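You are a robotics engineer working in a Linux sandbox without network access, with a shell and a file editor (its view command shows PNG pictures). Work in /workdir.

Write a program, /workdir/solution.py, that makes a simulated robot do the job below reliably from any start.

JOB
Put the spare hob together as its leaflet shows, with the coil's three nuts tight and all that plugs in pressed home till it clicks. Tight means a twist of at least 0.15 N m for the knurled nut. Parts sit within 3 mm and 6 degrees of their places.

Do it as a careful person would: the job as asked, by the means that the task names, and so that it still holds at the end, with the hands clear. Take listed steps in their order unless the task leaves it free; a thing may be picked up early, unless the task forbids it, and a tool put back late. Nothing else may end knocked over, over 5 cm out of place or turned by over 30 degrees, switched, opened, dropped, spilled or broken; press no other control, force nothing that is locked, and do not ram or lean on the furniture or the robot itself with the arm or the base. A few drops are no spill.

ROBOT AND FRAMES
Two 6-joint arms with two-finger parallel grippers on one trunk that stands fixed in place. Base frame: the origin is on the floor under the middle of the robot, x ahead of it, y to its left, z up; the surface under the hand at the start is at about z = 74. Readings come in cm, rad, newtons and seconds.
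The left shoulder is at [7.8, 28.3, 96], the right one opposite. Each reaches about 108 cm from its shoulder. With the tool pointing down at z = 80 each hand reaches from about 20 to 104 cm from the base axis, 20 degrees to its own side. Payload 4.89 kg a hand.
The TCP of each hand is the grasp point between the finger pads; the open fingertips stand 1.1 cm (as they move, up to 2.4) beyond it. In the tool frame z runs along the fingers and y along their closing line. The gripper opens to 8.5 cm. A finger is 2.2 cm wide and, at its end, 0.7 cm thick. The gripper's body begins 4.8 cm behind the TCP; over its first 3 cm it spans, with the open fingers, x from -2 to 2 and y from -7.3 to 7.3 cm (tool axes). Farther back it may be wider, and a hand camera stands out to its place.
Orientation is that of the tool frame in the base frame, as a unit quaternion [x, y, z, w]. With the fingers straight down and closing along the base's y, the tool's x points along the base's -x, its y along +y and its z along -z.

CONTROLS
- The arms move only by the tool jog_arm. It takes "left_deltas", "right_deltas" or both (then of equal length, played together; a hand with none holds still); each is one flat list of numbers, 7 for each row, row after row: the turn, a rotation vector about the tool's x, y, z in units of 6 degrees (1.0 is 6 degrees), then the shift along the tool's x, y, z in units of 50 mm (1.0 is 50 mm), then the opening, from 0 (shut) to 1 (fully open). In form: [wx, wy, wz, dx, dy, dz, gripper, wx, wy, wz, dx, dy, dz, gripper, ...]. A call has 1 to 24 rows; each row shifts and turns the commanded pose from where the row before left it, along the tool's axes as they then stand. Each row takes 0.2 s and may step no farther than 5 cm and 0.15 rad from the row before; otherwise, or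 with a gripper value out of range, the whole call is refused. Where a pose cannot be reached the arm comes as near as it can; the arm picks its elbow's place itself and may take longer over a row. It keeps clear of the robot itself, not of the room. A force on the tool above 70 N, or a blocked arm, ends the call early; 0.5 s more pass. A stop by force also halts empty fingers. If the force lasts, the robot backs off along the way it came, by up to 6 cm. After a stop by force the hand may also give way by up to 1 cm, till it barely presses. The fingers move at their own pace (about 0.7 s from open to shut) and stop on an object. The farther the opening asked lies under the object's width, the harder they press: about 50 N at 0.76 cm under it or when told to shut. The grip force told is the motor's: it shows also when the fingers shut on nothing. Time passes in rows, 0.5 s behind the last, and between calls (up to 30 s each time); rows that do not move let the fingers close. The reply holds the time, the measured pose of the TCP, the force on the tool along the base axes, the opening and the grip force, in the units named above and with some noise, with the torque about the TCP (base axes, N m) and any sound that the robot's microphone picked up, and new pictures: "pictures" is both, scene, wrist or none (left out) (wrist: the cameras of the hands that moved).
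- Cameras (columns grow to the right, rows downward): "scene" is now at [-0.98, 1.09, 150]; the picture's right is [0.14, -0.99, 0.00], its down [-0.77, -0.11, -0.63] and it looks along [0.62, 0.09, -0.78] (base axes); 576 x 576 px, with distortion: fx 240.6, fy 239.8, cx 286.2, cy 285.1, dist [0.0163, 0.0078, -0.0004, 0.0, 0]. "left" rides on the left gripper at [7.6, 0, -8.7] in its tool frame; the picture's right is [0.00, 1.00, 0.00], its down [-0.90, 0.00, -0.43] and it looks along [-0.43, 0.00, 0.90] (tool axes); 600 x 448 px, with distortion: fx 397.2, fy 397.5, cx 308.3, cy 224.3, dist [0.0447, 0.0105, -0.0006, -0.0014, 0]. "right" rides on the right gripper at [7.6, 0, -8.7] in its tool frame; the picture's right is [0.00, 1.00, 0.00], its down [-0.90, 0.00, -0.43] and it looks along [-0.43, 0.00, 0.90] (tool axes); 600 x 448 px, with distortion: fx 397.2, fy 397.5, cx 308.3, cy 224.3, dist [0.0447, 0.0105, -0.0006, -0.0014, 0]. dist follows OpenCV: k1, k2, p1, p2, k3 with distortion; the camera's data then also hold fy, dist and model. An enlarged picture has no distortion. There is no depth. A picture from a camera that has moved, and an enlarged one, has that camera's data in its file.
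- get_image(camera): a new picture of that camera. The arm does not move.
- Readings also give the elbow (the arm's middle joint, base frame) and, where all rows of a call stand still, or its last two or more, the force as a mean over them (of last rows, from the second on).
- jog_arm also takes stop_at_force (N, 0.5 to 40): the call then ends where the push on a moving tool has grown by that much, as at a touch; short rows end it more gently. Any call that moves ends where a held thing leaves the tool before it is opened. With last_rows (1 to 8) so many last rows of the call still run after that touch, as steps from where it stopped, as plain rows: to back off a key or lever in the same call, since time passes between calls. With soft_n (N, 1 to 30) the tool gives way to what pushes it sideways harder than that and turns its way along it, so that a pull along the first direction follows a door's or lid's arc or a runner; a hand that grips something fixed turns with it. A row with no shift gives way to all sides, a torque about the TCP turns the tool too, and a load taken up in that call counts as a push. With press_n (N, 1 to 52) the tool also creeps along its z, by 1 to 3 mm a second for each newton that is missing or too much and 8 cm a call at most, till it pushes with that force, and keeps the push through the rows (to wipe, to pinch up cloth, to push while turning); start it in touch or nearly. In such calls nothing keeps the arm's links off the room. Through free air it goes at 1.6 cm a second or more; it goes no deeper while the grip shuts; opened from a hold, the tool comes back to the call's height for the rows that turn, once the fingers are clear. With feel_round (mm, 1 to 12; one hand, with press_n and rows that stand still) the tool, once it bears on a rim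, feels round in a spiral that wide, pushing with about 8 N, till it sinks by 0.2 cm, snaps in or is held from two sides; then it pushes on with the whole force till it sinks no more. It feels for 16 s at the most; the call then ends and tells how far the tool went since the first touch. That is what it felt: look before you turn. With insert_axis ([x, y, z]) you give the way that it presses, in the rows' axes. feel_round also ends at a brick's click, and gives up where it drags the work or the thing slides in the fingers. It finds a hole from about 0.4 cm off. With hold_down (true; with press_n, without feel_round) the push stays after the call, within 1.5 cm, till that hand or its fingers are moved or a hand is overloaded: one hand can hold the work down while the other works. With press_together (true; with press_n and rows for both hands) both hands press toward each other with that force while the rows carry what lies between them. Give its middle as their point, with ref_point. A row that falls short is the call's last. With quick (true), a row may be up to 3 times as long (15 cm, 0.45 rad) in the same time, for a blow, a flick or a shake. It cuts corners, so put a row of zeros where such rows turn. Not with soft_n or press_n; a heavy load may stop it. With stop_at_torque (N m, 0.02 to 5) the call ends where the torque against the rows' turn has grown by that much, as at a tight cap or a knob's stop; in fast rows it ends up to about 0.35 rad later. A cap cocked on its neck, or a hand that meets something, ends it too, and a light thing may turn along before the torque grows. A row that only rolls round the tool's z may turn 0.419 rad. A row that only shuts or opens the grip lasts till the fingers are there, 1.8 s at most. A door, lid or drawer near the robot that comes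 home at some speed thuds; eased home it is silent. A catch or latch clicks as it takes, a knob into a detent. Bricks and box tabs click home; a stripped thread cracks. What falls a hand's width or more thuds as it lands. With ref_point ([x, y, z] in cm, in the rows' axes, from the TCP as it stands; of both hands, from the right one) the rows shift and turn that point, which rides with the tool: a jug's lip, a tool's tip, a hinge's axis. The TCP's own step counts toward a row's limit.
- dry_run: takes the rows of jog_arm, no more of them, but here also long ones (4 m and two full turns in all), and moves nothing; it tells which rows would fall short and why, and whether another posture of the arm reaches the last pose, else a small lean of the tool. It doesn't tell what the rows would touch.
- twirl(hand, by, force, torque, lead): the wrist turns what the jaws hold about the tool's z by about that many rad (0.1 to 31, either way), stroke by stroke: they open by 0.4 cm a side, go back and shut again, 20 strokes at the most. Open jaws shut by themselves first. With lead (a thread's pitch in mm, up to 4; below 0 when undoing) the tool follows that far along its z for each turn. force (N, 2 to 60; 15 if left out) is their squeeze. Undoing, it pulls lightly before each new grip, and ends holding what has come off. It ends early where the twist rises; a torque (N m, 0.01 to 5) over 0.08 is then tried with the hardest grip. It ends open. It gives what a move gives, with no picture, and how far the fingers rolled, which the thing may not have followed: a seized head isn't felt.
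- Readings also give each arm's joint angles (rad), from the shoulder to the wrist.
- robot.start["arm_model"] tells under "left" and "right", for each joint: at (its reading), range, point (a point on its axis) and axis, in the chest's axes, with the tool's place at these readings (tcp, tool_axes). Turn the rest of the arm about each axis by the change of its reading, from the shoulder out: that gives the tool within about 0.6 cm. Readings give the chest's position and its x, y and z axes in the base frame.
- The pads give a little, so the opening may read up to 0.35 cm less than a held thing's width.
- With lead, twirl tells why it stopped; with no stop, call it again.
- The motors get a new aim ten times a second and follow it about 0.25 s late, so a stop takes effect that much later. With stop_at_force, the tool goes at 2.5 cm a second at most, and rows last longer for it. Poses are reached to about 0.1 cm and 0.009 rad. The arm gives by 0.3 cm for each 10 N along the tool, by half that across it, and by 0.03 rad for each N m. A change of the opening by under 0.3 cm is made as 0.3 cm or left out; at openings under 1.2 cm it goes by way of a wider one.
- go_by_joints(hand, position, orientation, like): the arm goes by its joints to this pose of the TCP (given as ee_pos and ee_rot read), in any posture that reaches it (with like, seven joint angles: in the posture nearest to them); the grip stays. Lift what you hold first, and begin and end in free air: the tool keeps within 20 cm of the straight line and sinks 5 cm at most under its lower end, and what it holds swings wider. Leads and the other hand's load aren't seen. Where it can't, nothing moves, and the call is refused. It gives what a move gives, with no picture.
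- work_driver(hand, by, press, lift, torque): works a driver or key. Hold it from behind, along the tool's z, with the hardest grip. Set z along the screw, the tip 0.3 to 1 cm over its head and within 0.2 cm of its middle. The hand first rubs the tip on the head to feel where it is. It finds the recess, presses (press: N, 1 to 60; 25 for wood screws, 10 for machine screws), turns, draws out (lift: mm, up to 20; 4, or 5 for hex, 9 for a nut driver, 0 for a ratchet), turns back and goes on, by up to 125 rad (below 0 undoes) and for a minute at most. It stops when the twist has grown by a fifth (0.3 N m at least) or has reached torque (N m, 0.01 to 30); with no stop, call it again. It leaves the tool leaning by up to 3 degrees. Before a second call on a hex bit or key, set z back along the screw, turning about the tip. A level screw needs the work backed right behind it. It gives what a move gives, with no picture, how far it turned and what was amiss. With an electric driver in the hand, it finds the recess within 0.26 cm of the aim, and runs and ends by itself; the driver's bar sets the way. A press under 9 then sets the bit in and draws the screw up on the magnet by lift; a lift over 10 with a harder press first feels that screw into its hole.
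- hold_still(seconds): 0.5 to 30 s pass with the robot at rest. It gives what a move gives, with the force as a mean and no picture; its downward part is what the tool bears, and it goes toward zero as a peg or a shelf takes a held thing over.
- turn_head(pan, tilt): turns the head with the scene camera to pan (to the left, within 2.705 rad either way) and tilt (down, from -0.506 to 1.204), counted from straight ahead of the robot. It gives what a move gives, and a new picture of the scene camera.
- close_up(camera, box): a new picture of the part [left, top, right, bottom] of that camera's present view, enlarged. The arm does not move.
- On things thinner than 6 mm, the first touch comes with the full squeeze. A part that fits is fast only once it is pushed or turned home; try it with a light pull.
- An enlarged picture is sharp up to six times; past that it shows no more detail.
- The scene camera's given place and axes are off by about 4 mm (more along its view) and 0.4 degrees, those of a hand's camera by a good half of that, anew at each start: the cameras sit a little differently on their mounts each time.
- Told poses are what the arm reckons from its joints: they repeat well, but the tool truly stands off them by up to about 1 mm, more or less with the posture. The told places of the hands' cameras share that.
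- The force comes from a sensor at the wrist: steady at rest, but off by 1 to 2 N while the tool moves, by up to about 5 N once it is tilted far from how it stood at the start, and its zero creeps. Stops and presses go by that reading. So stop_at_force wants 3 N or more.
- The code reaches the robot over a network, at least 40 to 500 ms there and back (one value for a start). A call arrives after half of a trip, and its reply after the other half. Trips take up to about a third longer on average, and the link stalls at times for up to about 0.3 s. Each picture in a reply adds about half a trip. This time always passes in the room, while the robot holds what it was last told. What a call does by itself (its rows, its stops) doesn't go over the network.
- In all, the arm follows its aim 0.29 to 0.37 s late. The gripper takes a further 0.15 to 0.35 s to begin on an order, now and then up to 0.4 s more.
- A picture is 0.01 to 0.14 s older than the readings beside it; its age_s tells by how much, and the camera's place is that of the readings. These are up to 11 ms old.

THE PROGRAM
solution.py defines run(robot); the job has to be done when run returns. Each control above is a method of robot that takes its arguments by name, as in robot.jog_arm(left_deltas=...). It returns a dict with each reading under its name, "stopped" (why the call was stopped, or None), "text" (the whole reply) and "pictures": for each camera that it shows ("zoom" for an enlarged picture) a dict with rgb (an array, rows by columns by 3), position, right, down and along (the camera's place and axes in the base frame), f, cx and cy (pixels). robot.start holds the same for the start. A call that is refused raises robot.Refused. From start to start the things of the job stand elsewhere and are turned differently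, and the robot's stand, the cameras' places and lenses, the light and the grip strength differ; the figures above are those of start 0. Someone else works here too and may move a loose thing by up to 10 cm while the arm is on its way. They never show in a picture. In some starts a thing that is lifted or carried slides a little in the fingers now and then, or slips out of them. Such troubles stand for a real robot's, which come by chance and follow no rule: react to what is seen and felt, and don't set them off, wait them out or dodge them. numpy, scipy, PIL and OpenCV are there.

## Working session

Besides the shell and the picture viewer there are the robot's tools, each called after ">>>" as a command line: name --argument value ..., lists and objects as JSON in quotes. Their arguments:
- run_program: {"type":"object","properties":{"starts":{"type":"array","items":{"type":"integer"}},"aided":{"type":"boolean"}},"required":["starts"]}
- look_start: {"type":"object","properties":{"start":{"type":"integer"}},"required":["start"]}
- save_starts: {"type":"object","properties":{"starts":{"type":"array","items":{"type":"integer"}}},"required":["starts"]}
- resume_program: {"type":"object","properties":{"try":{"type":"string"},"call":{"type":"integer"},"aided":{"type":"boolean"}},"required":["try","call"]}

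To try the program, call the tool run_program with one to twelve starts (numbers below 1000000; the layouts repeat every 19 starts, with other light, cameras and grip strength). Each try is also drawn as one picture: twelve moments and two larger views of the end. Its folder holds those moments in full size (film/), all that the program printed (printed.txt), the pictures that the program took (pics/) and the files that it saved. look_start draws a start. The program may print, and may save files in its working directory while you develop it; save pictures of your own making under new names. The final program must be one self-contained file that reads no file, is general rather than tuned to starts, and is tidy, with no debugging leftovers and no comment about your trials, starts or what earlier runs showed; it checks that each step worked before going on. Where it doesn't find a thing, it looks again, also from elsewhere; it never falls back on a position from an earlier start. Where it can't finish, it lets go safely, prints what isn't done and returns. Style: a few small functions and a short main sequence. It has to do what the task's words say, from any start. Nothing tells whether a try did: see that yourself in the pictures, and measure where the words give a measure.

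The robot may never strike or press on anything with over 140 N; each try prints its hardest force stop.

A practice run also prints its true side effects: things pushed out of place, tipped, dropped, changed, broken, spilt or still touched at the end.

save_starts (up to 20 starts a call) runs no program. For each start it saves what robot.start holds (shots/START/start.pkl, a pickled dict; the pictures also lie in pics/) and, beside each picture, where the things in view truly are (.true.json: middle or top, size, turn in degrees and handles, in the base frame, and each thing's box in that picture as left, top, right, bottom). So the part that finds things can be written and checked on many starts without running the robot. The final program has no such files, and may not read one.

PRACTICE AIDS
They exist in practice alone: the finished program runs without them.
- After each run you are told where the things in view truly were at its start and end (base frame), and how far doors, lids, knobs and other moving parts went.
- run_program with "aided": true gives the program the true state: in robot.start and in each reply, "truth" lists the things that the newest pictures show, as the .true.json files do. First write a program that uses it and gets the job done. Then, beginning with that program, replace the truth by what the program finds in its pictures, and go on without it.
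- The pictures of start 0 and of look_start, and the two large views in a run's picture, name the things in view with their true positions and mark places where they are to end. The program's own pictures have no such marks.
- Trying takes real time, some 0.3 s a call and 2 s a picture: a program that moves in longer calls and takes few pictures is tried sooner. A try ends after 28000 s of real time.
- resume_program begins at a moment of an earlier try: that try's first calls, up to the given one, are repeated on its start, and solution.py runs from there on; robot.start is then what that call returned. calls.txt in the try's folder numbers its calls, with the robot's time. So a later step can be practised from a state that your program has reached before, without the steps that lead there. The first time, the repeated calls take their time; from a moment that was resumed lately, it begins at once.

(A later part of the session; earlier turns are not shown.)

```bash
cd /workdir && cat src/10_geometry.py src/20_vision.py src/30_hand.py
```

```text
import collections
import copy
import functools
import itertools

import cv2
import numpy as np
from scipy.optimize import least_squares
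from scipy.spatial import cKDTree
from scipy.spatial.transform import Rotation

# Lengths are in cm and angles in degrees. A pose is a 4 x 4 matrix.
X, Y, Z = np.eye(3)
CUBE = np.array([[i, j, k] for i in (-1, 1) for j in (-1, 1) for k in (-1, 1)])


class Trouble(Exception):
    """A step did not work."""


# ---------------------------------------------------------------- poses

def shift(x=0.0, y=0.0, z=0.0):
    pose = np.eye(4)
    pose[:3, 3] = x, y, z
    return pose


def turn(vector):
    pose = np.eye(4)
    pose[:3, :3] = Rotation.from_rotvec(np.radians(vector)).as_matrix()
    return pose


def turn_of(pose):
    return np.degrees(Rotation.from_matrix(pose[:3, :3]).as_rotvec())


def flat(x, y, z, yaw=0.0):
    return shift(x, y, z) @ turn(Z * yaw)


def tilt_of(pose):
    """How far a pose's z axis is from the vertical, up or down."""
    return np.degrees(np.arccos(min(abs(pose[2, 2]), 1)))


def yaw_of(pose):
    """Heading of a pose, taken from its y axis."""
    return np.degrees(np.arctan2(-pose[0, 1], pose[1, 1]))


def nudged(pose, step):
    """The pose shifted by step[:3] and turned about its origin by step[3:], in outer axes."""
    return shift(*(pose[:3, 3] + step[:3])) @ turn(step[3:]) @ shift(*-pose[:3, 3]) @ pose


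def apply(pose, points):
    return np.asarray(points, float) @ pose[:3, :3].T + pose[:3, 3]


def wrapped(angle, period=360.0):
    return (angle + period / 2) % period - period / 2


inv = np.linalg.inv
norm = np.linalg.norm


# ---------------------------------------------------------------- shapes

def box(x, y, bottom, top, length, width):
    """A solid: the axis it is round about (none), its middle and its half sizes."""
    return None, np.array([x, y, (bottom + top) / 2]), np.array([length, width, top - bottom]) / 2


def rod(x, y, bottom, top, diameter):
    return 2, np.array([x, y, (bottom + top) / 2]), np.array([diameter, diameter, top - bottom]) / 2


def lying_rod(x, z, length, diameter):
    return 0, np.array([x, 0, z]), np.array([length, diameter, diameter]) / 2


def ends_of(solid, pitch):
    """Points and tangents round both end faces of a solid."""
    axis, middle, half = solid
    roll = 0 if axis is None else axis + 1
    a, b, c = np.roll(half, -roll)
    rims = np.vstack([rectangle(0, 0, z, 2 * a, 2 * b, pitch) if axis is None else circle(0, 0, z, 2 * a, pitch)
                      for z in (-c, c)])
    return np.c_[np.roll(rims[:, :3], roll, 1) + middle, np.roll(rims[:, 3:], roll, 1)]


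def segment(a, b, pitch):
    """Points and tangents along a straight edge, without its ends."""
    count = max(2, round(norm(b - a) / pitch))
    points = a + (b - a) * ((np.arange(count) + 0.5) / count)[:, None]
    return np.c_[points, np.tile((b - a) / norm(b - a), (count, 1))]


def circle(x, y, z, diameter, pitch=0.1):
    angle = np.linspace(0, 2 * np.pi, max(12, round(np.pi * diameter / pitch)), endpoint=False)
    c, s = np.cos(angle), np.sin(angle)
    return np.c_[x + c * diameter / 2, y + s * diameter / 2, z + 0 * c, -s, c, 0 * c]


def rectangle(x, y, z, length, width, pitch=0.2):
    corners = np.array([[1, 1, 0], [-1, 1, 0], [-1, -1, 0], [1, -1, 0]]) * [length / 2, width / 2, 0] + [x, y, z]
    return np.vstack([segment(corners[i - 1], corners[i], pitch) for i in range(4)])


def skin(solids, pitch):
    """Points all over the surfaces of some solids."""
    points = []
    for axis, middle, half in solids:
        grid = np.stack(np.meshgrid(*(np.linspace(-1, 1, int(2 * size / pitch) + 2) for size in half)), -1)
        grid = grid[abs(grid).max(3) == 1]
        if axis is not None:
            across = grid * (1 - np.eye(3)[axis])
            grid += across * (abs(across).max(1) / (norm(across, axis=1) + 1e-9) - 1)[:, None]
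        points.append(middle + grid * half)
    return np.vstack(points)


def blocked(points, eye, solids):
    """Which points have a solid between them and the eye."""
    way = eye - points + 1e-9
    hit = np.zeros(len(points), bool)
    for axis, middle, half in solids:
        start, half = points - middle, half - 0.015
        one, other = (-half - start) / way, (half - start) / way
        near, far = np.minimum(one, other).max(1), np.maximum(one, other).min(1)
        if axis is not None:
            cross = 1 - np.eye(3)[axis]
            a, b, c = way ** 2 @ cross, (way * start) @ cross, start ** 2 @ cross - half[axis - 1] ** 2
            root = np.sqrt(np.maximum(b * b - a * c, 0))
            near, far = np.maximum(near, (-b - root) / a), np.minimum(far, (-b + root) / a)
        hit |= (near < far) & (far > 0)
    return hit


class Shape:
    """Boxes and rods, with further edges (marks) and thin bright lines drawn on them.

    The plain solids hide what is behind them, but their own edges are not looked for.
    """

    def __init__(self, solids=(), marks=(), lines=(), plain=(), pitch=0.12):
        self.solids, self.pitch = list(solids) + list(plain), pitch
        self.rods = [solid for solid in solids if solid[0] is not None]
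        self.lines = np.vstack([np.zeros((0, 6)), *lines])
        uprights = [segment(middle + half * [i, j, -1], middle + half * [i, j, 1], pitch)
                    for axis, middle, half in solids if axis is None for i in (-1, 1) for j in (-1, 1)]
        self.edges = np.vstack([*marks, *(ends_of(solid, pitch) for solid in solids), *uprights])
        self.hulls = [apply(shift(*middle), half * CUBE) if axis is None else ends_of((axis, middle, half), 1.0)[:, :3]
                      for axis, middle, half in self.solids]
        self.middle = (self.edges[:, :3].min(0) + self.edges[:, :3].max(0)) / 2
        self.radius = norm(self.edges[:, :3] - self.middle, axis=1).max()

    def skin(self):
        return skin(self.solids, 0.6 + self.radius / 40)

    def outline(self, eye):
        """Points, tangents and is-a-line flags of the edges that an eye (in the shape's axes) sees."""
        edges = [self.lines, self.edges]
        for axis, middle, half in self.rods:
            along, radius = np.eye(3)[axis], half[axis - 1]
            away = (eye - middle) * (1 - along)
            share = radius / max(norm(away), 1e-6)
            for side in (-1, 1) if share < 0.8 else ():
                rim = middle + share * (share * away + side * np.sqrt(1 - share ** 2) * np.cross(along, away))
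                edges.append(segment(rim - half * along, rim + half * along, self.pitch))
        edges = np.vstack(edges)
        seen = ~blocked(edges[:, :3], eye, self.solids)
        return edges[seen, :3], edges[seen, 3:], (np.arange(len(edges)) < len(self.lines))[seen]


# ---------------------------------------------------------------- fitting shapes to pictures

class View:
    """An undistorted picture, its camera's pose and the solids that stand in its way."""

    def __init__(self, picture, mount=np.eye(4), screens=()):
        axes = np.array([picture["right"], picture["down"], picture["along"]]).T
        self.told = shift(*picture["position"])
        self.told[:3, :3] = Rotation.from_matrix(axes).as_matrix()
        self.pose = self.told @ mount
        self.f, self.centre = picture["f"], np.array([picture["cx"], picture["cy"]])
        self.rgb = picture["rgb"].astype(np.float32)
        self.size = np.array(self.rgb.shape[1::-1])
        self.screens = list(screens)
        self.blurs = {}

    @property
    def eye(self):
        return self.pose[:3, 3]

    def within(self, frame):
        """The same view in the axes of another frame."""
        other = copy.copy(self)
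        other.pose = inv(frame) @ self.pose
        other.screens = [(inv(frame) @ pose, solids) for pose, solids in self.screens]
        return other

    def project(self, points):
        local = apply(inv(self.pose), points)
        return self.centre + self.f * local[..., :2] / np.maximum(local[..., 2:], 1e-3)

    def ground(self, pixels, z):
        """Where the rays through these pixels meet the level z."""
        flat_rays = (np.asarray(pixels, float) - self.centre) / self.f
        rays = np.concatenate([flat_rays, np.ones_like(flat_rays[..., :1])], -1) @ self.pose[:3, :3].T
        return self.eye + rays * (z - self.eye[2]) / rays[..., 2:]

    def scale(self, point):
        """Pixels per cm at a point."""
        return self.f / max(apply(inv(self.pose), point)[2], 1.0)

    def shows(self, points, margin=3):
        pixels = self.project(points)
        seen = ((pixels > margin) & (pixels < self.size - 1 - margin)).all(1)
        for pose, solids in self.screens:
            seen &= ~blocked(apply(inv(pose), points), apply(inv(pose), self.eye), solids)
        return seen

    def tones(self, blur):
        """The picture on a scale that weighs dark and light edges alike."""
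        blur = round(2 ** (round(2 * np.log2(blur)) / 2), 2)
        if blur not in self.blurs:
            self.blurs[blur] = cv2.GaussianBlur(np.log(self.rgb + 0.25 * np.median(self.rgb) + 5), (0, 0), blur)
        return self.blurs[blur]

    def outline(self, shape, pose):
        """The visible edge points of a shape, with their pixels, normals there and line flags."""
        points, tangents, is_line = shape.outline(apply(inv(pose), self.eye))
        seen = self.shows(apply(pose, points))
        points, tangents, is_line = points[seen], tangents[seen], is_line[seen]
        pixels = self.project(apply(pose, points))
        along = self.project(apply(pose, points + 0.01 * tangents)) - pixels
        return points, pixels, along[:, ::-1] * [-1, 1] / (norm(along, axis=1)[:, None] + 1e-9), is_line


def sample(image, pixels):
    pixels = pixels.astype(np.float32)
    return cv2.remap(image, pixels[..., 0], pixels[..., 1], cv2.INTER_LINEAR, borderMode=cv2.BORDER_REPLICATE)


def match(view, shape, pose, reach):
    """For each visible edge point: the nearby edge in the picture, its normal and its strength (0 to 1)."""
    points, pixels, normals, is_line = view.outline(shape, pose)
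    if len(points) == 0:
        return points, pixels, normals, np.zeros(0)
    scale = view.scale(apply(pose, points.mean(0)))
    step = max(reach * scale / 8, 0.5)
    offsets = np.arange(-10, 11) * step
    blur = max(0.7 * step, 0.8, 0.012 * scale)
    spots = pixels[:, None] + normals[:, None] * offsets[:, None]
    along = (normals[:, ::-1] * [-1, 1])[:, None] * 1.5 * blur
    tones = sum(sample(view.tones(blur), spots + side * along) for side in (-1, 0, 1)) / 3
    response = norm(tones[:, 2:] - tones[:, :-2], axis=2) * blur / step
    if is_line.any():
        wide = max(blur, 0.035 * scale)
        across = normals[is_line, None] * 2 * wide
        mid, left, right = (sample(view.tones(wide), spots[is_line, 1:-1] + side * across).sum(2) for side in (0, -1, 1))
        response[is_line] = np.maximum(2 * mid - left - right - 0.5 * abs(left - right), 0) / 3
    peaks = (response[:, 1:-1] >= response[:, :-2]) & (response[:, 1:-1] > response[:, 2:])
    worth = peaks * np.sqrt(response[:, 1:-1]) * np.exp(-0.5 * (np.arange(-8, 9) / 6) ** 2)
    best, rows = worth.argmax(1) + 1, np.arange(len(points))
    before, top, after = (response[rows, best + k] for k in (-1, 0, 1))
    fine = np.clip(0.5 * (before - after) / np.minimum(before - 2 * top + after, -1e-9), -0.5, 0.5)
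    strength = np.clip((top - 0.02) / 0.1, 0, 1) * (worth.max(1) > 0)
    return points, pixels + normals * ((best - 9 + fine) * step)[:, None], normals, strength


def misfit(view, pose, found):
    """How far (cm) each matched edge lies from where the pose puts it."""
    points, pixels, normals, _ = found
    placed = apply(pose, points)
    return ((view.project(placed) - pixels) * normals).sum(1) / view.scale(placed.mean(0))


ON_TABLE = np.array([3, 3, 0, 0, 0, 30.0])


def fit(views, shape, pose, slack=ON_TABLE, reaches=(0.4, 0.3, 0.2, 0.12, 0.07, 0.05)):
    """Refine a pose on the edges in some views. Slack says how far each of its six values may be off.

    Returns the pose and the share of the shape's edges that was found in place.
    """
    free, moved = np.flatnonzero(slack), np.zeros(6)
    for reach in reaches:
        matches = [(view, match(view, shape, nudged(pose, moved), reach)) for view in views]
        matches = [(view, found) for view, found in matches if len(found[0]) > 8]
        if not matches:
            return pose, 0.0
        strength = np.concatenate([found[3] for _, found in matches])

        def errors(step):
            return np.concatenate([misfit(view, nudged(pose, step), found) for view, found in matches])

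        for _ in range(3):
            error = errors(moved)
            slopes = np.array([errors(moved + 0.01 * np.eye(6)[k]) - error for k in free]).T / 0.01
            weighted = slopes.T * strength / (1 + (3 * error / reach) ** 2) ** 2 / 0.06 ** 2
            prior = 1 / slack[free] ** 2
            moved[free] -= np.linalg.solve(weighted @ slopes + np.diag(prior), weighted @ error + prior * moved[free])
    near = max(0.04, 1.0 / min(view.scale(pose[:3, 3]) for view, _ in matches))
    return nudged(pose, moved), float(np.mean(strength * np.exp(-0.5 * (errors(moved) / near) ** 2)))


def search(view, shape, poses, radius, step=0.12):
    """The best of some poses, each slid by up to radius in x and y, and how well its edges lie on the picture's."""
    outlines = [view.outline(shape, pose) for pose in poses]
    outlines = [(pose, pixels[::len(pixels) // 200 + 1], normals[::len(pixels) // 200 + 1])
                for pose, (_, pixels, normals, _) in zip(poses, outlines) if len(pixels) > 8]
    if not outlines:
        return poses[0], 0.0
    centre = apply(outlines[0][0], shape.middle)
    span = int(radius / step)
    half = span + int(1.3 * shape.radius / step) + 8
    axis = np.arange(-half, half + 1) * step
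    plane = np.stack(np.broadcast_arrays(axis[:, None], axis, 0.0), -1) + centre
    tones = sample(view.tones(max(0.8, 0.7 * step * view.scale(centre))), view.project(plane))
    slopes = np.stack(np.gradient(tones, axis=(0, 1)), -1)
    angles = np.arange(8) * np.pi / 8
    across = np.array([norm(slopes @ np.float32([np.cos(a), np.sin(a)]), axis=2) for a in angles])
    evidence = np.clip((across - np.roll(across, 4, 0)) / 0.08, 0, 1) ** 0.7
    best = (poses[0], 0.0)
    for pose, pixels, normals in outlines:
        spots = view.ground(pixels, centre[2])
        along = view.ground(pixels + normals[:, ::-1] * [1, -1], centre[2]) - spots
        facing = np.round(np.arctan2(along[:, 0], -along[:, 1]) * 8 / np.pi).astype(int) % 8
        corners = np.clip(np.round((spots - centre)[:, :2] / step).astype(int) + half - span, 0, 2 * (half - span))
        votes = sum(evidence[k, i:i + 2 * span + 1, j:j + 2 * span + 1] for k, (i, j) in zip(facing, corners))
        if votes.max() / len(spots) > best[1]:
            slide = (np.array(np.unravel_index(votes.argmax(), votes.shape)) - span) * step
            best = (shift(*slide) @ pose, votes.max() / len(spots))
    return best


# ---------------------------------------------------------------- the arms

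WIDE = 8.5
DOWN = turn(Y * 180)
CAMERA = shift(7.6, 0, -8.7) @ turn(Y * -25.6) @ turn(Z * 90)


def fingertip(gap):
    """How far the fingertips stand beyond the TCP."""
    return np.sqrt(5.75 ** 2 - (gap / 2 - 0.567) ** 2) - 3.3


def fingers(gap):
    """Pads, their backing and the knuckles, in the tool's axes."""
    tip = fingertip(gap)
    return [box(0, side * (gap / 2 + out), tip - far, tip - near, length, width) for side in (-1, 1)
            for out, far, near, length, width in ((0.35, 3.8, 0, 2.2, 0.7), (1.0, 4, 0.6, 1.4, 0.7),
                                                  (1.5, 7, 4, 2.8, 3.0))]


@functools.lru_cache(None)
def hand_points(width, play, margin):
    """Points round a hand whose fingers move between a width and so much play a side, with a margin."""
    tip, out, wide = fingertip(width), play + margin, 2 * margin + 0.8
    pads = [box(0, side * (width + out + thick) / 2, tip - far, tip - near, length + 2 * margin, out + thick)
            for side in (-1, 1) for thick, far, near, length in ((0.7, 3.8, 0, 2.2), (1.35, 4.3, 0.6, 1.4))]
    spans = np.linspace(width + 2 * out + 6, max(13.2, width + 6) + wide, 5)
    levels = np.linspace(tip - 4.2, -7, 5)
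    body = [*(box(0, 0, level - 1.3, level, 2.7 + wide, span) for level, span in zip(levels, spans)),
            box(0, 0, -9, -4.5, 4 + wide, 8), rod(0, 0, -20, -8, 7.5 + wide),
            box(8.2, 0, -11.9, -7.8, 3.4 + wide, 2.8 + wide), box(-4.2, 0, -12.5, -7.7, 2.4 + wide, 4 + wide)]
    return np.vstack([skin(pads, 0.45), skin(body, 1.3)])


def finger_edges(gap):
    tip, edges = fingertip(gap), []
    for side in (-1, 1):
        for x, ends in ((1.092, [(0.652, 0.46), (0.652, 3.5)]), (1.092, [(0.146, 1.1), (0.146, 3.5)]),
                        (1.092, [(0.1, 0.36), (0.55, 0.36)]), (1.092, [(0.2, 3.768), (0.55, 3.768)]),
                        (-1.092, [(-0.009, 0.8), (-0.009, 3.4)])):
            edges.append(segment(*(np.array([x, side * (gap / 2 + out), tip - back]) for out, back in ends), 0.07))
    return Shape(marks=edges)


def posture(sign, pose):
    """The three wrist joints' places and the last joint's roll for a tool pose; None where it is out of reach."""
    shoulder = np.array([6, 42 * sign, 96])
    last = pose[:3, 3] - 24.18 * pose[:3, 2]
    out = last - shoulder
    if norm(out[:2]) < 25:
        return None
    heading = np.arctan2(out[1], out[0]) + sign * np.arcsin(13.4 / norm(out[:2]))
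    across = np.array([-np.sin(heading), np.cos(heading), 0])
    link = np.array([-pose[2, 2] * across[1], pose[2, 2] * across[0], pose[0, 2] * across[1] - pose[1, 2] * across[0]])
    link /= norm(link)
    middle = last - 10.03 * link
    first = middle + 12.7 * sign * across
    if not 22 < norm(first - shoulder) < 81.2:
        return None
    return np.array([first, middle, last]), np.degrees(np.arctan2(link @ pose[:3, 1], -link @ pose[:3, 0]))


def eyeing(point, distance, yaw, slant):
    """The tool pose whose camera looks at a point, heading along yaw and slanting so far from straight down."""
    return flat(*point, yaw) @ turn(Y * (180 - slant)) @ turn(Z * 90) @ shift(z=-distance) @ inv(CAMERA)


class Hand:
    """One arm with its gripper and its camera."""

    def __init__(self, robot, side, sign):
        self.robot, self.side, self.sign = robot, side, sign
        self.reply, self.opening = robot.start, WIDE
        self.lens = robot.start["pictures"][side]
        self.mount = np.eye(4)
        self.clicked = False

    def reading(self, name):
        return self.reply[f"{self.side}_{name}"]

    @property
    def gap(self):
        return self.reading("finger_gap")

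    @property
    def pose(self):
        pose = shift(*self.reading("ee_pos"))
        pose[:3, :3] = Rotation.from_quat(self.reading("ee_rot")).as_matrix()
        return pose

    def order(self, control, **arguments):
        self.reply = getattr(self.robot, control)(**arguments)
        self.clicked |= "click" in str(self.reply.get("sound"))
        return self.reply["stopped"]

    def jog(self, poses, **options):
        """Run through these poses, one to a row. Returns why it stopped early, if it did."""
        steps = [inv(before) @ after for before, after in zip([self.pose] + poses, poses)]
        rows = np.array([[*turn_of(step) / 6, *step[:3, 3] / 5, self.opening / WIDE] for step in steps])
        for first in range(0, len(rows), 24):
            deltas = {f"{self.side}_deltas": rows[first:first + 24].ravel().tolist()}
            if self.order("jog_arm", pictures="none", **deltas, **options):
                return self.reply["stopped"]
        return None

    def way(self, start, end, stride):
        """Poses on a straight line, rolling the way round that the last joint allows."""
        postures = [posture(self.sign, pose) for pose in (start, end)]
        roll, end_roll = [found[1] for found in postures] if all(postures) else (0, 0)
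        swing = turn_of(turn(Z * roll) @ inv(start) @ end @ turn(Z * -end_roll))
        offset = end[:3, 3] - start[:3, 3]
        count = int(max(norm(offset) / stride, (norm(swing) + abs(end_roll - roll)) / min(8, 3 * stride))) + 1
        return [shift(*share * offset) @ start @ turn(Z * -roll) @ turn(share * swing)
                @ turn(Z * (roll + share * (end_roll - roll))) for share in np.arange(1, count + 1) / count]

    def move(self, *targets, stride=4.0, **options):
        poses = []
        for start, end in zip((self.pose,) + targets, targets):
            poses += poses[-1:] + self.way(start, end, stride)
        return self.jog(poses, **options)

    def settle(self, target):
        """Come as near to a pose as the arm can be aimed."""
        for _ in range(3):
            if abs(target[:3, 3] - self.pose[:3, 3]).max() < 0.06 and norm(turn_of(inv(self.pose) @ target)) < 0.35:
                return
            self.move(target, stride=1.0)

    def grip(self, opening):
        self.opening = float(np.clip(opening, 0, WIDE))
        self.jog([self.pose] * 2)

    def look(self, points=None):
        """A picture of the hand's camera, enlarged to these points."""
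        size = np.array(self.lens["rgb"].shape[1::-1])
        low, high = np.zeros(2), size
        if points is not None:
            local = apply(inv(self.pose @ CAMERA), points)
            pixels = [self.lens["cx"], self.lens["cy"]] + self.lens["f"] * local[:, :2] / np.maximum(local[:, 2:], 1)
            low = np.clip(pixels.min(0) - 15, 0, size - 100)
            high = np.clip(pixels.max(0) + 15, low + 100, size)
        picture = self.robot.close_up(camera=self.side, box=[int(edge) for edge in (*low, *high)])["pictures"]["zoom"]
        return View(picture, self.mount, [(self.pose, fingers(self.gap))])

    def calibrate(self):
        """Find how the camera really sits on the hand, from where it sees the fingers."""
        steps = []
        for opening in (4, 6, WIDE):
            self.grip(opening)
            edges = finger_edges(self.gap)
            view = self.look(apply(self.pose, edges.edges[:, :3])).within(self.pose)
            view.screens = []
            seen, _ = search(view, edges, [shift(z=z) for z in np.arange(-0.8, 0.81, 0.1)], 0.8, 0.04)
            seen, score = fit([view], edges, seen, np.array([0.3, 0.3, 0.3, 0.6, 0.6, 0.6]), (0.08, 0.06, 0.05, 0.04))
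            if score > 0.75:
                error = inv(view.pose) @ inv(seen) @ view.pose
                steps.append([*error[:3, 3], *turn_of(error)])
        if steps:
            self.mount = self.mount @ nudged(np.eye(4), np.mean(steps, 0))
        return bool(steps)
```

```bash
cd /workdir && cat src/35_kinds.py src/40_room.py
```

```text
# ---------------------------------------------------------------- the hob's parts

def plug(length, width, height, spacing):
    """A block with two pin holes in its underside."""
    return Shape([box(0, 0, 0, height, length, width)], [circle(side * spacing / 2, 0, 0, 0.35) for side in (-1, 1)])


def lug(x, y):
    """The edges of one of the coil's arms, which has its hole at x, y."""
    hole, out = np.array([x, y, 0.43]), np.array([x, y, 0]) / np.hypot(x, y)
    across = np.cross(Z, out)
    sides = [segment(hole + side * across + (6.3 - np.hypot(x, y)) * out, hole + side * across + 0.4 * out, 0.2)
             for side in (-1, 1)]
    return np.vstack([circle(*hole, 0.7, 0.06), *sides])


def on_side(height, depth, angle=90):
    """The pose of a part that has tipped over about its x axis, with its middle at this height."""
    return shift(z=height) @ turn(X * angle) @ shift(z=-depth)


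UPRIGHT = np.eye(4)


class Kind:
    """A sort of part. Its axes stand in the middle of its underside, with x along its length.

    tint: its brightness, red over green and green over blue, as logarithms against the table's.
    colours: those of the patches that give it away in a picture, and size: how wide such a patch is.
    period: the turn about z after which it looks the same (0 for a round part).
    rests: the ways it may lie on the table, upright first.
    """

    def __init__(self, name, shape, tint, colours=(), size=(0, 0), period=0, rests=(UPRIGHT,)):
        self.name, self.shape, self.tint, self.colours, self.size = name, shape, tint, colours, size
        self.period, self.rests = period, rests

    def matches(self, tint, leeway=1.0):
        return (abs(tint - self.tint) < leeway * np.array([0.9, 0.42, 0.65])).all()


POSTS = [(8.3, 0), (-3.8, 7.5), (-3.8, -7.5)]
FRAMES = [(-10.19, 0, 2.15, 10.34), (-0.6, -6, 1.845, 3.243), (2.9, -6, 1.845, 3.243), (0, 0, 1.447, 2.842),
          (0, 6, 3.36, 3.36), (4, 0, 1.838, 2.217), (7.19, -5.6, 2.943, 6.134), (5.8, 6.2, 5.155, 5.155),
          (-4.59, 0, 1.73, 4.54)]
BOARD = 1.1

BASE = Kind("base", Shape(
    [rod(x, y, BOARD, BOARD + 4.25, 0.6) for x, y in POSTS],
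    [rectangle(-1.6, 0, 0.5, 23.8, 20, 0.5), rectangle(-1.6, 0, BOARD + 0.76, 22.5, 18.8, 0.5)],
    [rectangle(x, y, BOARD, length, width) for x, y, length, width in FRAMES],
    [box(-1.6, 0, 0, 0.5, 23.8, 20), box(-1.6, 0, 0, BOARD, 22.5, 18.8), rod(0, 6, BOARD, BOARD + 1.7, 0.9),
     *(box(-4.59, side * 1.475, BOARD, BOARD + 1.09, 1.33, 1.14) for side in (-1, 1)),
     *(box(-1.6 + side * 11.11, 0, 0, BOARD + 0.76, 0.28, 18.8) for side in (-1, 1)),
     *(box(-1.6, side * 9.26, 0, BOARD + 0.76, 22.5, 0.28) for side in (-1, 1))], 0.3), (-1.0, -0.7, 0.5), period=360)
CHOKE = Kind("choke", Shape(
    [rod(0, 0, 0.3, 1.15, 3.0)], [circle(0, 0, 1.4, 2.55), circle(0, 0, 1.4, 1.5)], plain=[rod(0, 0, 0, 1.39, 2.5)]),
    (-1.1, 0.7, 0.9), ["warm"], (2.3, 4.5))
SINK = Kind("heat sink", Shape(
    [box(0, 0, 0, 0.5, 6, 2.8), *(box(0, y, 0.5, 2.4, 3.5, 0.17) for y in np.linspace(-1.315, 1.315, 6))],
    [circle(side * 2.4, 0, 0.5, 0.5) for side in (-1, 1)], pitch=0.2), (-0.2, 0, 0), ["pale", "dark"], (4, 9), 180)
FAN = Kind("fan", Shape(
    [box(0, 0, 0, 1.5, 5, 5)], [circle(0, 0, 1.5, 4.4), circle(0, 0, 1.5, 1.8),
                                *(circle(x, y, 1.5, 0.5) for x in (-2, 2) for y in (-2, 2))]),
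    (-1.3, 0.05, 0), ["dark"], (4.5, 9), 90)
FILTER = Kind("filter", plug(2.6, 1.2, 1.7, 1.4), (-0.5, 0.2, 1.7), ["warm"], (2, 4.5), 180, [UPRIGHT, on_side(0.6, 0.85)])
RELAY = Kind("relay", plug(2.0, 1.6, 1.8, 1.0), (-0.6, -0.5, -0.7), ["blue"], (1.5, 4.5), 180)
CAPACITOR = Kind("capacitor", plug(3.0, 1.6, 2.2, 1.8), (-1.4, 0.1, 0), ["dark"], (2.5, 5.5), 180, [UPRIGHT, on_side(0.8, 1.1)])
CONTROL = Kind("control board", Shape(
    [box(0, 0, 0, 1.2, 10, 1.8), box(0, 0, 1.2, 1.4, 12.4, 3.15), box(-3, 0, 1.4, 4.8, 3.55, 1.95),
     box(4, 0, 1.4, 2.77, 1.6, 1.6), rod(4, 0, 2.77, 6.8, 0.55)], pitch=0.2),
    (-0.7, -0.1, 0.2), ["dark", "pale"], (3, 16), 360, [UPRIGHT, on_side(1.2, 3.45, 100), on_side(1.2, 3.45, -100)])
FUSE = Kind("fuse", Shape([lying_rod(0, 0.32, 3.2, 0.64)], [ends_of(lying_rod(0, 0.32, 2.14, 0.64), 0.08)], pitch=0.08),
            (-0.2, 0, 0), ["pale"], (2.5, 5), 180)
CRADLE = Kind("fuse in its cradle", Shape(
    [box(0, 0, -0.88, -0.68, 4.4, 1.8), lying_rod(0, 0.32, 3.2, 0.64),
     *(box(x, y, -0.68, 0.32, 0.6, 0.53) for x in (-1.2, 1.2) for y in (-0.635, 0.635))],
    plain=[box(x, 0, -0.68, 0, 0.6, 1.78) for x in (-1.2, 1.2)]), (-0.1, 0, 0), ["pale"], (2.5, 7), 180, [shift(z=0.88)])
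SPACER = Kind("spacer", Shape([rod(0, 0, 0, 2.8, 1.6)], [circle(0, 0, z, 0.73) for z in (0, 2.8)]),
              (0, 0, 0), ["pale"], (1.2, 5))
COIL = Kind("coil", Shape(
    [rod(0, 0, 1.15, 1.65, 0.55)],
    [circle(0, 0, 1.15, 2.2, 0.15), circle(0, 0, 1.11, 5.95, 0.3), circle(0, 0, 1.11, 12.17, 0.4),
     *(lug(x - 0.8, y) for x, y in POSTS)],
    plain=[rod(0, 0, 0, 1.1, 12.15), *(rod(x - 0.8, y, 0, 0.42, 2.0) for x, y in POSTS)]),
    (-1.3, 0.8, 0.9), period=360)
NUT = Kind("nut", Shape(
    [rod(0, 0, 0.45, 1.33, 2.14)], [circle(0, 0, 1.4, 0.64, 0.06)], plain=[rod(0, 0, 0, 1.39, 1.3)]),
    (-0.9, 0.45, 1.3), ["warm"], (1.5, 3.5))
RED_CAP = Kind("red cap", Shape([rod(0, 0, 0, 1.12, 1.68)]), (-0.8, 1.2, 0.25), ["warm"], (1.2, 3))
COVER = Kind("cover", Shape(
    [box(10.9, 0, 5.85, 7.3, 2, 20)],
    [rectangle(0, 0, 5.85, 23.8, 20, 0.5), segment(np.array([-6.18, -10, 5.85]), np.array([-6.18, 10, 5.85]), 0.5),
     circle(-8.6, -4, 5.85, 1.1, 0.2), rectangle(-8.6, 3, 5.85, 1.8, 3.2, 0.3),
     *(circle(1.8, 0, 5.85, diameter, 0.5) for diameter in (13.61, 14.49))],
    plain=[box(0, 0, 0, 5.85, 23.8, 20)], pitch=0.5), (-1.3, 0.2, 0.1), period=360)
KNOB = Kind("knob", Shape([rod(0, 0, 0, 1.8, 3.14)]), (-1.3, 0.1, 0), ["dark"], (2.5, 5.5))

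SMALL = [CHOKE, SINK, FAN, FILTER, RELAY, CAPACITOR, CONTROL, CRADLE, FUSE, SPACER, NUT, RED_CAP, KNOB]
LARGE = [BASE, COVER, COIL]
PLUGS = {FILTER: (1.4, 1.7), RELAY: (1.0, 1.8), CAPACITOR: (1.8, 2.2)}


# A hold: the pose of the fingertips in a part's axes, the width between them and the most that it is good for.
DRAG, CARRY, SEAT = range(3)
ROUND, ACROSS, ALONG = range(0, 360, 30), (0, 180), (90, 270)
TIPPED = (-90, -60, -50, -45, -40, 40, 45, 50, 60, 90)


def holds(point, width, yaws, pitches=(0,), use=SEAT):
    return [(flat(*point, yaw) @ DOWN @ turn(Y * pitch), width, use) for yaw in yaws for pitch in pitches]


def slanted(point, width, yaws, pitches=(15, 30), use=CARRY, past=0.5):
    """Holds with the pads' lowest corners just past a point."""
    return [(flat(*point, yaw) @ DOWN @ shift(past * side) @ turn(Y * -pitch * side) @ shift(-1.1 * side), width, use)
            for yaw in yaws for pitch in pitches for side in (-1, 1)]


def round_holds(height, low, width):
    return holds((0, 0, height), width, ROUND) + slanted((0, 0, low), width, ROUND)


def plug_holds(length, width, height):
    return (holds((0, 0, height - 1.2), width, ACROSS) + holds((0, 0, height - 1.2), length, ALONG)
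            + slanted((0, 0, 0.2), width, ACROSS) + holds((0, 0, height / 2), length, ALONG, (-25, 25, *TIPPED), CARRY))


def ridge_holds():
    """Holds on the cover's ridge. Off its middle, or leaning over the glass, they only serve to drag it."""
    found = holds((10.9, 0, 6.05), 2.0, ALONG) + slanted((10.9, 0, 5.98), 2.0, ALONG, (10, 20, 30), SEAT, 1.0)
    for y, lean, yaw in itertools.product((0, -7, 7), (0, 9, 18), ALONG):
        sine = np.sin(np.radians(lean))
        found.append((shift(10.95, y, 5.95 + 2 * sine) @ turn(Y * -lean) @ turn(Z * yaw) @ DOWN, 2 + 0.8 * sine, DRAG))
    return found


HOLDS = {
    BASE: [hold for y in (0, -4, 4) for hold in holds((-12.71, y, BOARD + 0.2), 0.28, ALONG, use=DRAG)],
    CHOKE: round_holds(0.3, 0.2, 3.0),
    SINK: holds((0, 0, 1.0), 2.8, ACROSS) + slanted((0, 0, 0.4), 2.8, ACROSS, (15, 30, 40)),
    FAN: [hold for z in (0.45, 0.85) for hold in holds((0, 0, z), 5.0, ACROSS + ALONG)]
    + slanted((0, 0, 0.2), 5.0, ACROSS + ALONG, past=0.9),
    FILTER: plug_holds(2.6, 1.2, 1.7),
    RELAY: plug_holds(2.0, 1.6, 1.8),
    CAPACITOR: plug_holds(3.0, 1.6, 2.2),
    CONTROL: holds((-3, 0, 2.8), 1.95, ACROSS) + holds((-3, 0, 3.0), 3.55, ALONG, (-100, -80, *TIPPED, 80, 100), CARRY)
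    + holds((-3, 0, 4.8), 3.55, ALONG, (-140, -130, -120, 120, 130, 140), CARRY),
    FUSE: slanted((0, 0, -0.08), 0.64, ACROSS, (30,), SEAT, 0.3),
    SPACER: round_holds(1.3, 1.0, 1.6),
    COIL: holds((0, 0, 0.6), 2.2, ROUND) + slanted((0, 0, 0.53), 2.2, ROUND, (8, 15)),
    NUT: round_holds(0.85, 0.3, 2.14),
    RED_CAP: round_holds(0.3, 0.2, 1.68),
    COVER: ridge_holds(),
    KNOB: round_holds(0.4, 0.2, 3.14),
}
HOLDS[CRADLE] = HOLDS[FUSE]
HOOKS = [flat(12.3 + 0.8 * np.tan(np.radians(pitch)), 0, 6.5) @ turn(Y * (180 - pitch)) @ shift(-1.1) @ turn(Z * roll)
         for pitch in (30, 40) for roll in ACROSS]

# The leaflet: each part's x, y, height and turn on the circuit board, in the order of the steps.
STEPS = [(CHOKE, 0, 6, 0, 0), (SINK, 7.19, -5.6, 0, 90), (FAN, 5.8, 6.2, 0, 0),
         (FILTER, 0, 0, 0, 90), (RELAY, 4, 0, 0, 90), (CAPACITOR, -0.6, -6, 0, 90), (CAPACITOR, 2.9, -6, 0, 90),
         (CONTROL, -10.19, 0, 0, -90), (FUSE, -4.59, 0, 1.09, 90),
         *((SPACER, x, y, 0, 0) for x, y in POSTS), (COIL, 0.8, 0, 2.8, 0), *((NUT, x, y, 3.22, 0) for x, y in POSTS),
         (RED_CAP, 0.8, 0, 3.95, 0), (COVER, -1.6, 0, -0.65, 0), (KNOB, -10.19, -4, 5.3, 0)]


# ---------------------------------------------------------------- the table and what lies on it

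CELL = 0.2
SURE = 0.75
CORNER = np.array([0.0, -80.0])
CELLS = np.moveaxis(np.mgrid[:650, :900], 0, -1) * CELL + CORNER


def disc(radius):
    return cv2.getStructuringElement(cv2.MORPH_ELLIPSE, (2 * round(radius) + 1,) * 2)


def cells_of(points):
    i, j = np.round((points[..., :2] - CORNER) / CELL).astype(int).T
    return np.clip(i, 0, len(CELLS) - 1), np.clip(j, 0, len(CELLS[0]) - 1)


def distances(mask):
    """For each cell of a mask, how far (cm) it is from the nearest cell outside it."""
    return CELL * cv2.distanceTransform(np.uint8(mask), cv2.DIST_L2, 5)


def paint(image, points, value):
    """Fill the outline round some points, given as column and row."""
    cv2.fillConvexPoly(image, cv2.convexHull(np.round(points * 8).astype(np.int32)), value, shift=3)


def colour_masks(view):
    """Where a picture shows the bare table, the tints against it, and where things of each colour are."""
    slope = np.sqrt(sum(part ** 2 for part in np.gradient(view.tones(1.4), axis=(0, 1))).sum(2))
    smooth = cv2.morphologyEx(np.uint8(slope < 0.04), cv2.MORPH_OPEN, np.ones((5, 5)))

    def brightest(mask):
        labels = cv2.connectedComponents(np.uint8(mask), connectivity=4)[1]
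        return labels == 1 + np.bincount(labels.ravel(), (view.rgb.min(2) ** 2).ravel(), 2)[1:].argmax()

    logs = np.log((cv2.GaussianBlur(view.rgb, (0, 0), 1.2) + 2) / (np.median(view.rgb[brightest(smooth)], 0) + 2))
    light, warmth = logs.mean(2), logs[..., 0] - logs[..., 2]
    hue = norm(logs - light[..., None], axis=2)
    plain = (smooth > 0) & (hue < 0.11) & (light > -0.6)
    return brightest(plain), np.dstack([light, -np.diff(logs)]), {
        "blue": warmth < -0.5, "warm": warmth > 0.5, "dark": (light < -0.5) & (hue < 0.25), "pale": ~plain}


def patches(view, mask, tints, level):
    """The middle, the width (cm) and the tint of each patch of a mask."""
    mask = cv2.morphologyEx(np.uint8(mask), cv2.MORPH_OPEN, np.ones((3, 3)))
    for outline in cv2.findContours(mask, cv2.RETR_LIST, cv2.CHAIN_APPROX_SIMPLE)[0]:
        pixel, radius = cv2.minEnclosingCircle(outline)
        if cv2.contourArea(outline, True) < -20:
            middle = view.ground(pixel, level + 0.9)
            inside = cv2.drawContours(np.zeros_like(mask), [outline], 0, 1, cv2.FILLED) & mask
            yield middle, 2 * radius / view.scale(middle), np.median(tints[inside > 0], 0)


def silhouette(view, hulls, margin):
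    """Where a picture shows some solids, with a margin (cm) round them."""
    mask = np.zeros(view.rgb.shape[:2], np.uint8)
    for hull in hulls:
        paint(mask, np.clip(view.project(hull), -3000, 3000), 1)
    return cv2.dilate(mask, disc(min(margin * view.scale(hulls[0][0]), 30))) > 0


def locate(view, kind, rests, point, radius):
    """The pose in which a part of this kind, lying near a point in one of these ways, best fits a picture."""
    shape, best = kind.shape, (shift(*point), 0.0)
    step = max(0.1, shape.radius / 30, radius / 40)
    for rest in rests:
        upright = rest[2, 2] > 0.99
        yaws = np.arange(0, (kind.period if upright else 360) or 1, min(15, 100 * step / shape.radius))
        centred = shift(*-apply(rest, shape.middle)[:2]) @ rest
        pose, score = search(view, shape, [flat(*point[:2], 0, yaw) @ centred for yaw in yaws], radius, step)
        if kind in LARGE and score > 0.25:
            middle = apply(pose, shape.middle)
            yaws = yaw_of(pose) + np.add.outer([0, 90, 120, 180, 240, 270], np.arange(-3, 3.1)).ravel()
            pose, score = search(view, shape, [flat(*middle[:2], 0, yaw) @ centred for yaw in yaws], 2.0, 0.15)
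        if score > 0.4:
            best = max(best, fit([view], shape, pose), key=lambda found: found[1])
    return best


def wrong_way_up(view, kind, pose):
    """Whether the end of a plug that a picture shows has pin holes where it should have none, or the reverse."""
    spacing, height = PLUGS[kind]
    eye = apply(inv(pose), view.eye)
    tones, end = view.tones(max(0.8, 0.025 * view.scale(pose[:3, 3]))).mean(2), height * (eye[2] > height / 2)
    rings = [[np.median(sample(tones, view.project(apply(pose, circle(side * spacing / 2, 0, end, size)[None, :, :3]))))
              for size in (0.65, 0.18)] for side in (-1, 1)]
    darker = np.mean([outer - inner for outer, inner in rings])
    log("holes", kind.name, end, darker, eye)
    return abs(eye[2] - end) > 0.15 * norm(eye) and (darker > 0.12) == (end > 0)


class Thing:
    def __init__(self, kind, pose, score=1.0):
        self.kind, self.pose, self.score = kind, pose, score
        self.seat = None

    @property
    def middle(self):
        return apply(self.pose, self.kind.shape.middle)

    @property
    def credit(self):
        return self.score + 0.05 * np.log(self.kind.shape.radius)

    def hulls(self):
        """Points round each of its solids."""
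        return [apply(self.pose, hull) for hull in self.kind.shape.hulls]

    def covers(self, point):
        """Whether its outline, seen from above, takes in a point."""
        outline = cv2.convexHull(np.float32(np.vstack(self.hulls())[:, :2]))
        return cv2.pointPolygonTest(outline, tuple(point[:2]), False) > 0

    def weigh(self, view, tints):
        """Lower its score for what is hidden of it in a picture, and to nothing if the colour there is wrong."""
        share = view.shows(apply(self.pose, self.kind.shape.edges[:, :3])).mean()
        shown = tints[silhouette(view, self.hulls(), 0) & ~np.isnan(tints[..., 0])]
        self.score *= min(1, 0.55 + 0.6 * share) if len(shown) and self.kind.matches(np.median(shown, 0)) else 0
        return self


class Room:
    """The table as far as it has been seen, the wall to its left and the things found on it."""

    def __init__(self):
        self.level, self.wall, self.front = 74.0, 55.0, 30.0
        self.bare = np.zeros(CELLS.shape[:2], bool)
        self.known = self.bare.copy()
        self.things = []
        self.counts = {kind: 1 for kind in SMALL + LARGE} | {CAPACITOR: 2, SPACER: 3, NUT: 3, FUSE: 0}

    def on_table(self, view, mask):
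        """A mask of a picture, laid out on the table's cells."""
        points = np.dstack([CELLS, np.full(self.bare.shape, self.level)])
        pixels = view.project(points)
        inside = ((pixels >= 0) & (pixels <= view.size - 1)).all(2) & (norm(points - view.eye, axis=2) < 70)
        return inside & (sample(np.float32(mask), pixels) > 0.5)

    def note(self, view, bare):
        """Add the bare table that a picture shows."""
        self.bare |= self.on_table(view, bare)
        rows, columns = self.bare.sum(1), np.flatnonzero(self.bare.sum(0) > 25)
        if len(columns):
            self.front = CELLS[np.argmax(rows[6:] - rows[:-6]) + 3, 0, 0]
            runs = np.split(columns, np.flatnonzero(np.diff(columns) > 1) + 1)
            self.wall = CELLS[0, runs[np.argmax([run[0] < 600 and run[-1] for run in runs])][-1], 1] + 0.3

    def near_table(self, point):
        i, j = cells_of(point)
        return self.front + 1 < point[0] and point[1] < self.wall and self.bare[i - 20:i + 20, j - 20:j + 20].any()

    def inspect(self, hand):
        """Take a picture from where the hand is, and add the things in it that are not known yet."""
        view = hand.look()
        bare, tints, colours = colour_masks(view)
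        hidden = silhouette(view, [apply(hand.pose, hull) for hull in Shape(fingers(hand.gap)).hulls], 0.15)
        tints[hidden] = np.nan
        self.note(view, bare)
        self.things = [thing for thing in self.things if thing.seat is not None or not view.shows(thing.middle[None])[0]
                       or bare[silhouette(view, thing.hulls(), 0)].mean() < 0.7]
        for kind in filter(self.lacks, LARGE):
            point = view.ground(view.size * [0.5, 0.4], self.level + kind.shape.middle[2])
            self.add(Thing(kind, *locate(view, kind, [shift(z=self.level)], point, 20)).weigh(view, tints))
        for colour, mask in colours.items():
            for middle, width, tint in patches(view, mask & ~hidden, tints, self.level):
                kinds = [kind for kind in filter(self.lacks, SMALL) if colour in kind.colours
                         and kind.size[0] < width < kind.size[1] and kind.matches(tint, 1.3)]
                if kinds and self.near_table(middle) and not self.explains(view, middle):
                    self.add(max((thing.weigh(view, tints) for thing in self.guesses(hand, kinds, middle)),
                                 key=lambda thing: thing.credit))
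        for thing in self.things:
            self.known |= self.on_table(view, silhouette(view, thing.hulls(), 1.0))

    def lacks(self, kind):
        return sum(thing.kind is kind and thing.score > SURE for thing in self.things) < self.counts[kind]

    def explains(self, view, point):
        column, row = np.clip(view.project(point), 0, view.size - 1).astype(int)
        return any(thing.score > SURE and norm(thing.middle[:2] - point[:2]) < thing.kind.shape.radius + 8
                   and silhouette(view, thing.hulls(), 0.4)[row, column] for thing in self.things)

    def guesses(self, hand, kinds, middle):
        """Enlarge a patch and fit each of these kinds to it."""
        for large in {kind is CONTROL for kind in kinds}:
            group = [kind for kind in kinds if (kind is CONTROL) == large]
            reach = max(kind.shape.radius for kind in group) + 1 + 2 * large
            view = hand.look(middle + reach * np.vstack([np.eye(3), -np.eye(3)]) * [1, 1, 0.3])
            for kind in group:
                rests = [shift(z=self.level) @ rest for rest in kind.rests]
                yield Thing(kind, *locate(view, kind, rests, middle, 4.5 if large else 1.3))

    def add(self, thing):
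        """Take a thing in, unless one that fits better is in its place."""
        if thing.score > 0.6:
            rivals = [other for other in self.things if other.covers(thing.middle) or thing.covers(other.middle)
                      or other.kind is thing.kind in LARGE]
            if all(thing.credit > other.credit for other in rivals):
                self.things = [other for other in self.things if other not in rivals] + [thing]

    def heights(self, without=()):
        """How high things stand on each cell. Whatever is not known is taken to be the higher the wider it is."""
        free = cv2.morphologyEx(np.uint8(self.bare | self.known), cv2.MORPH_CLOSE, disc(4))
        free = cv2.morphologyEx(free, cv2.MORPH_OPEN, disc(7)) | (CELLS[..., 0] < self.front + 2)
        clutter = (1 - free) * np.minimum(1.5 + 2 * distances(1 - free), 30) + 200 * (CELLS[..., 1] > self.wall)
        tops = np.zeros_like(clutter, np.float32)
        hulls = [hull for thing in self.things if thing not in without for hull in thing.hulls()]
        for hull in sorted(hulls, key=lambda points: points[:, 2].max()):
            paint(tops, (hull[:, 1::-1] - CORNER[::-1]) / CELL, hull[:, 2].max() - self.level)
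        return self.level + np.maximum(tops, clutter)
```

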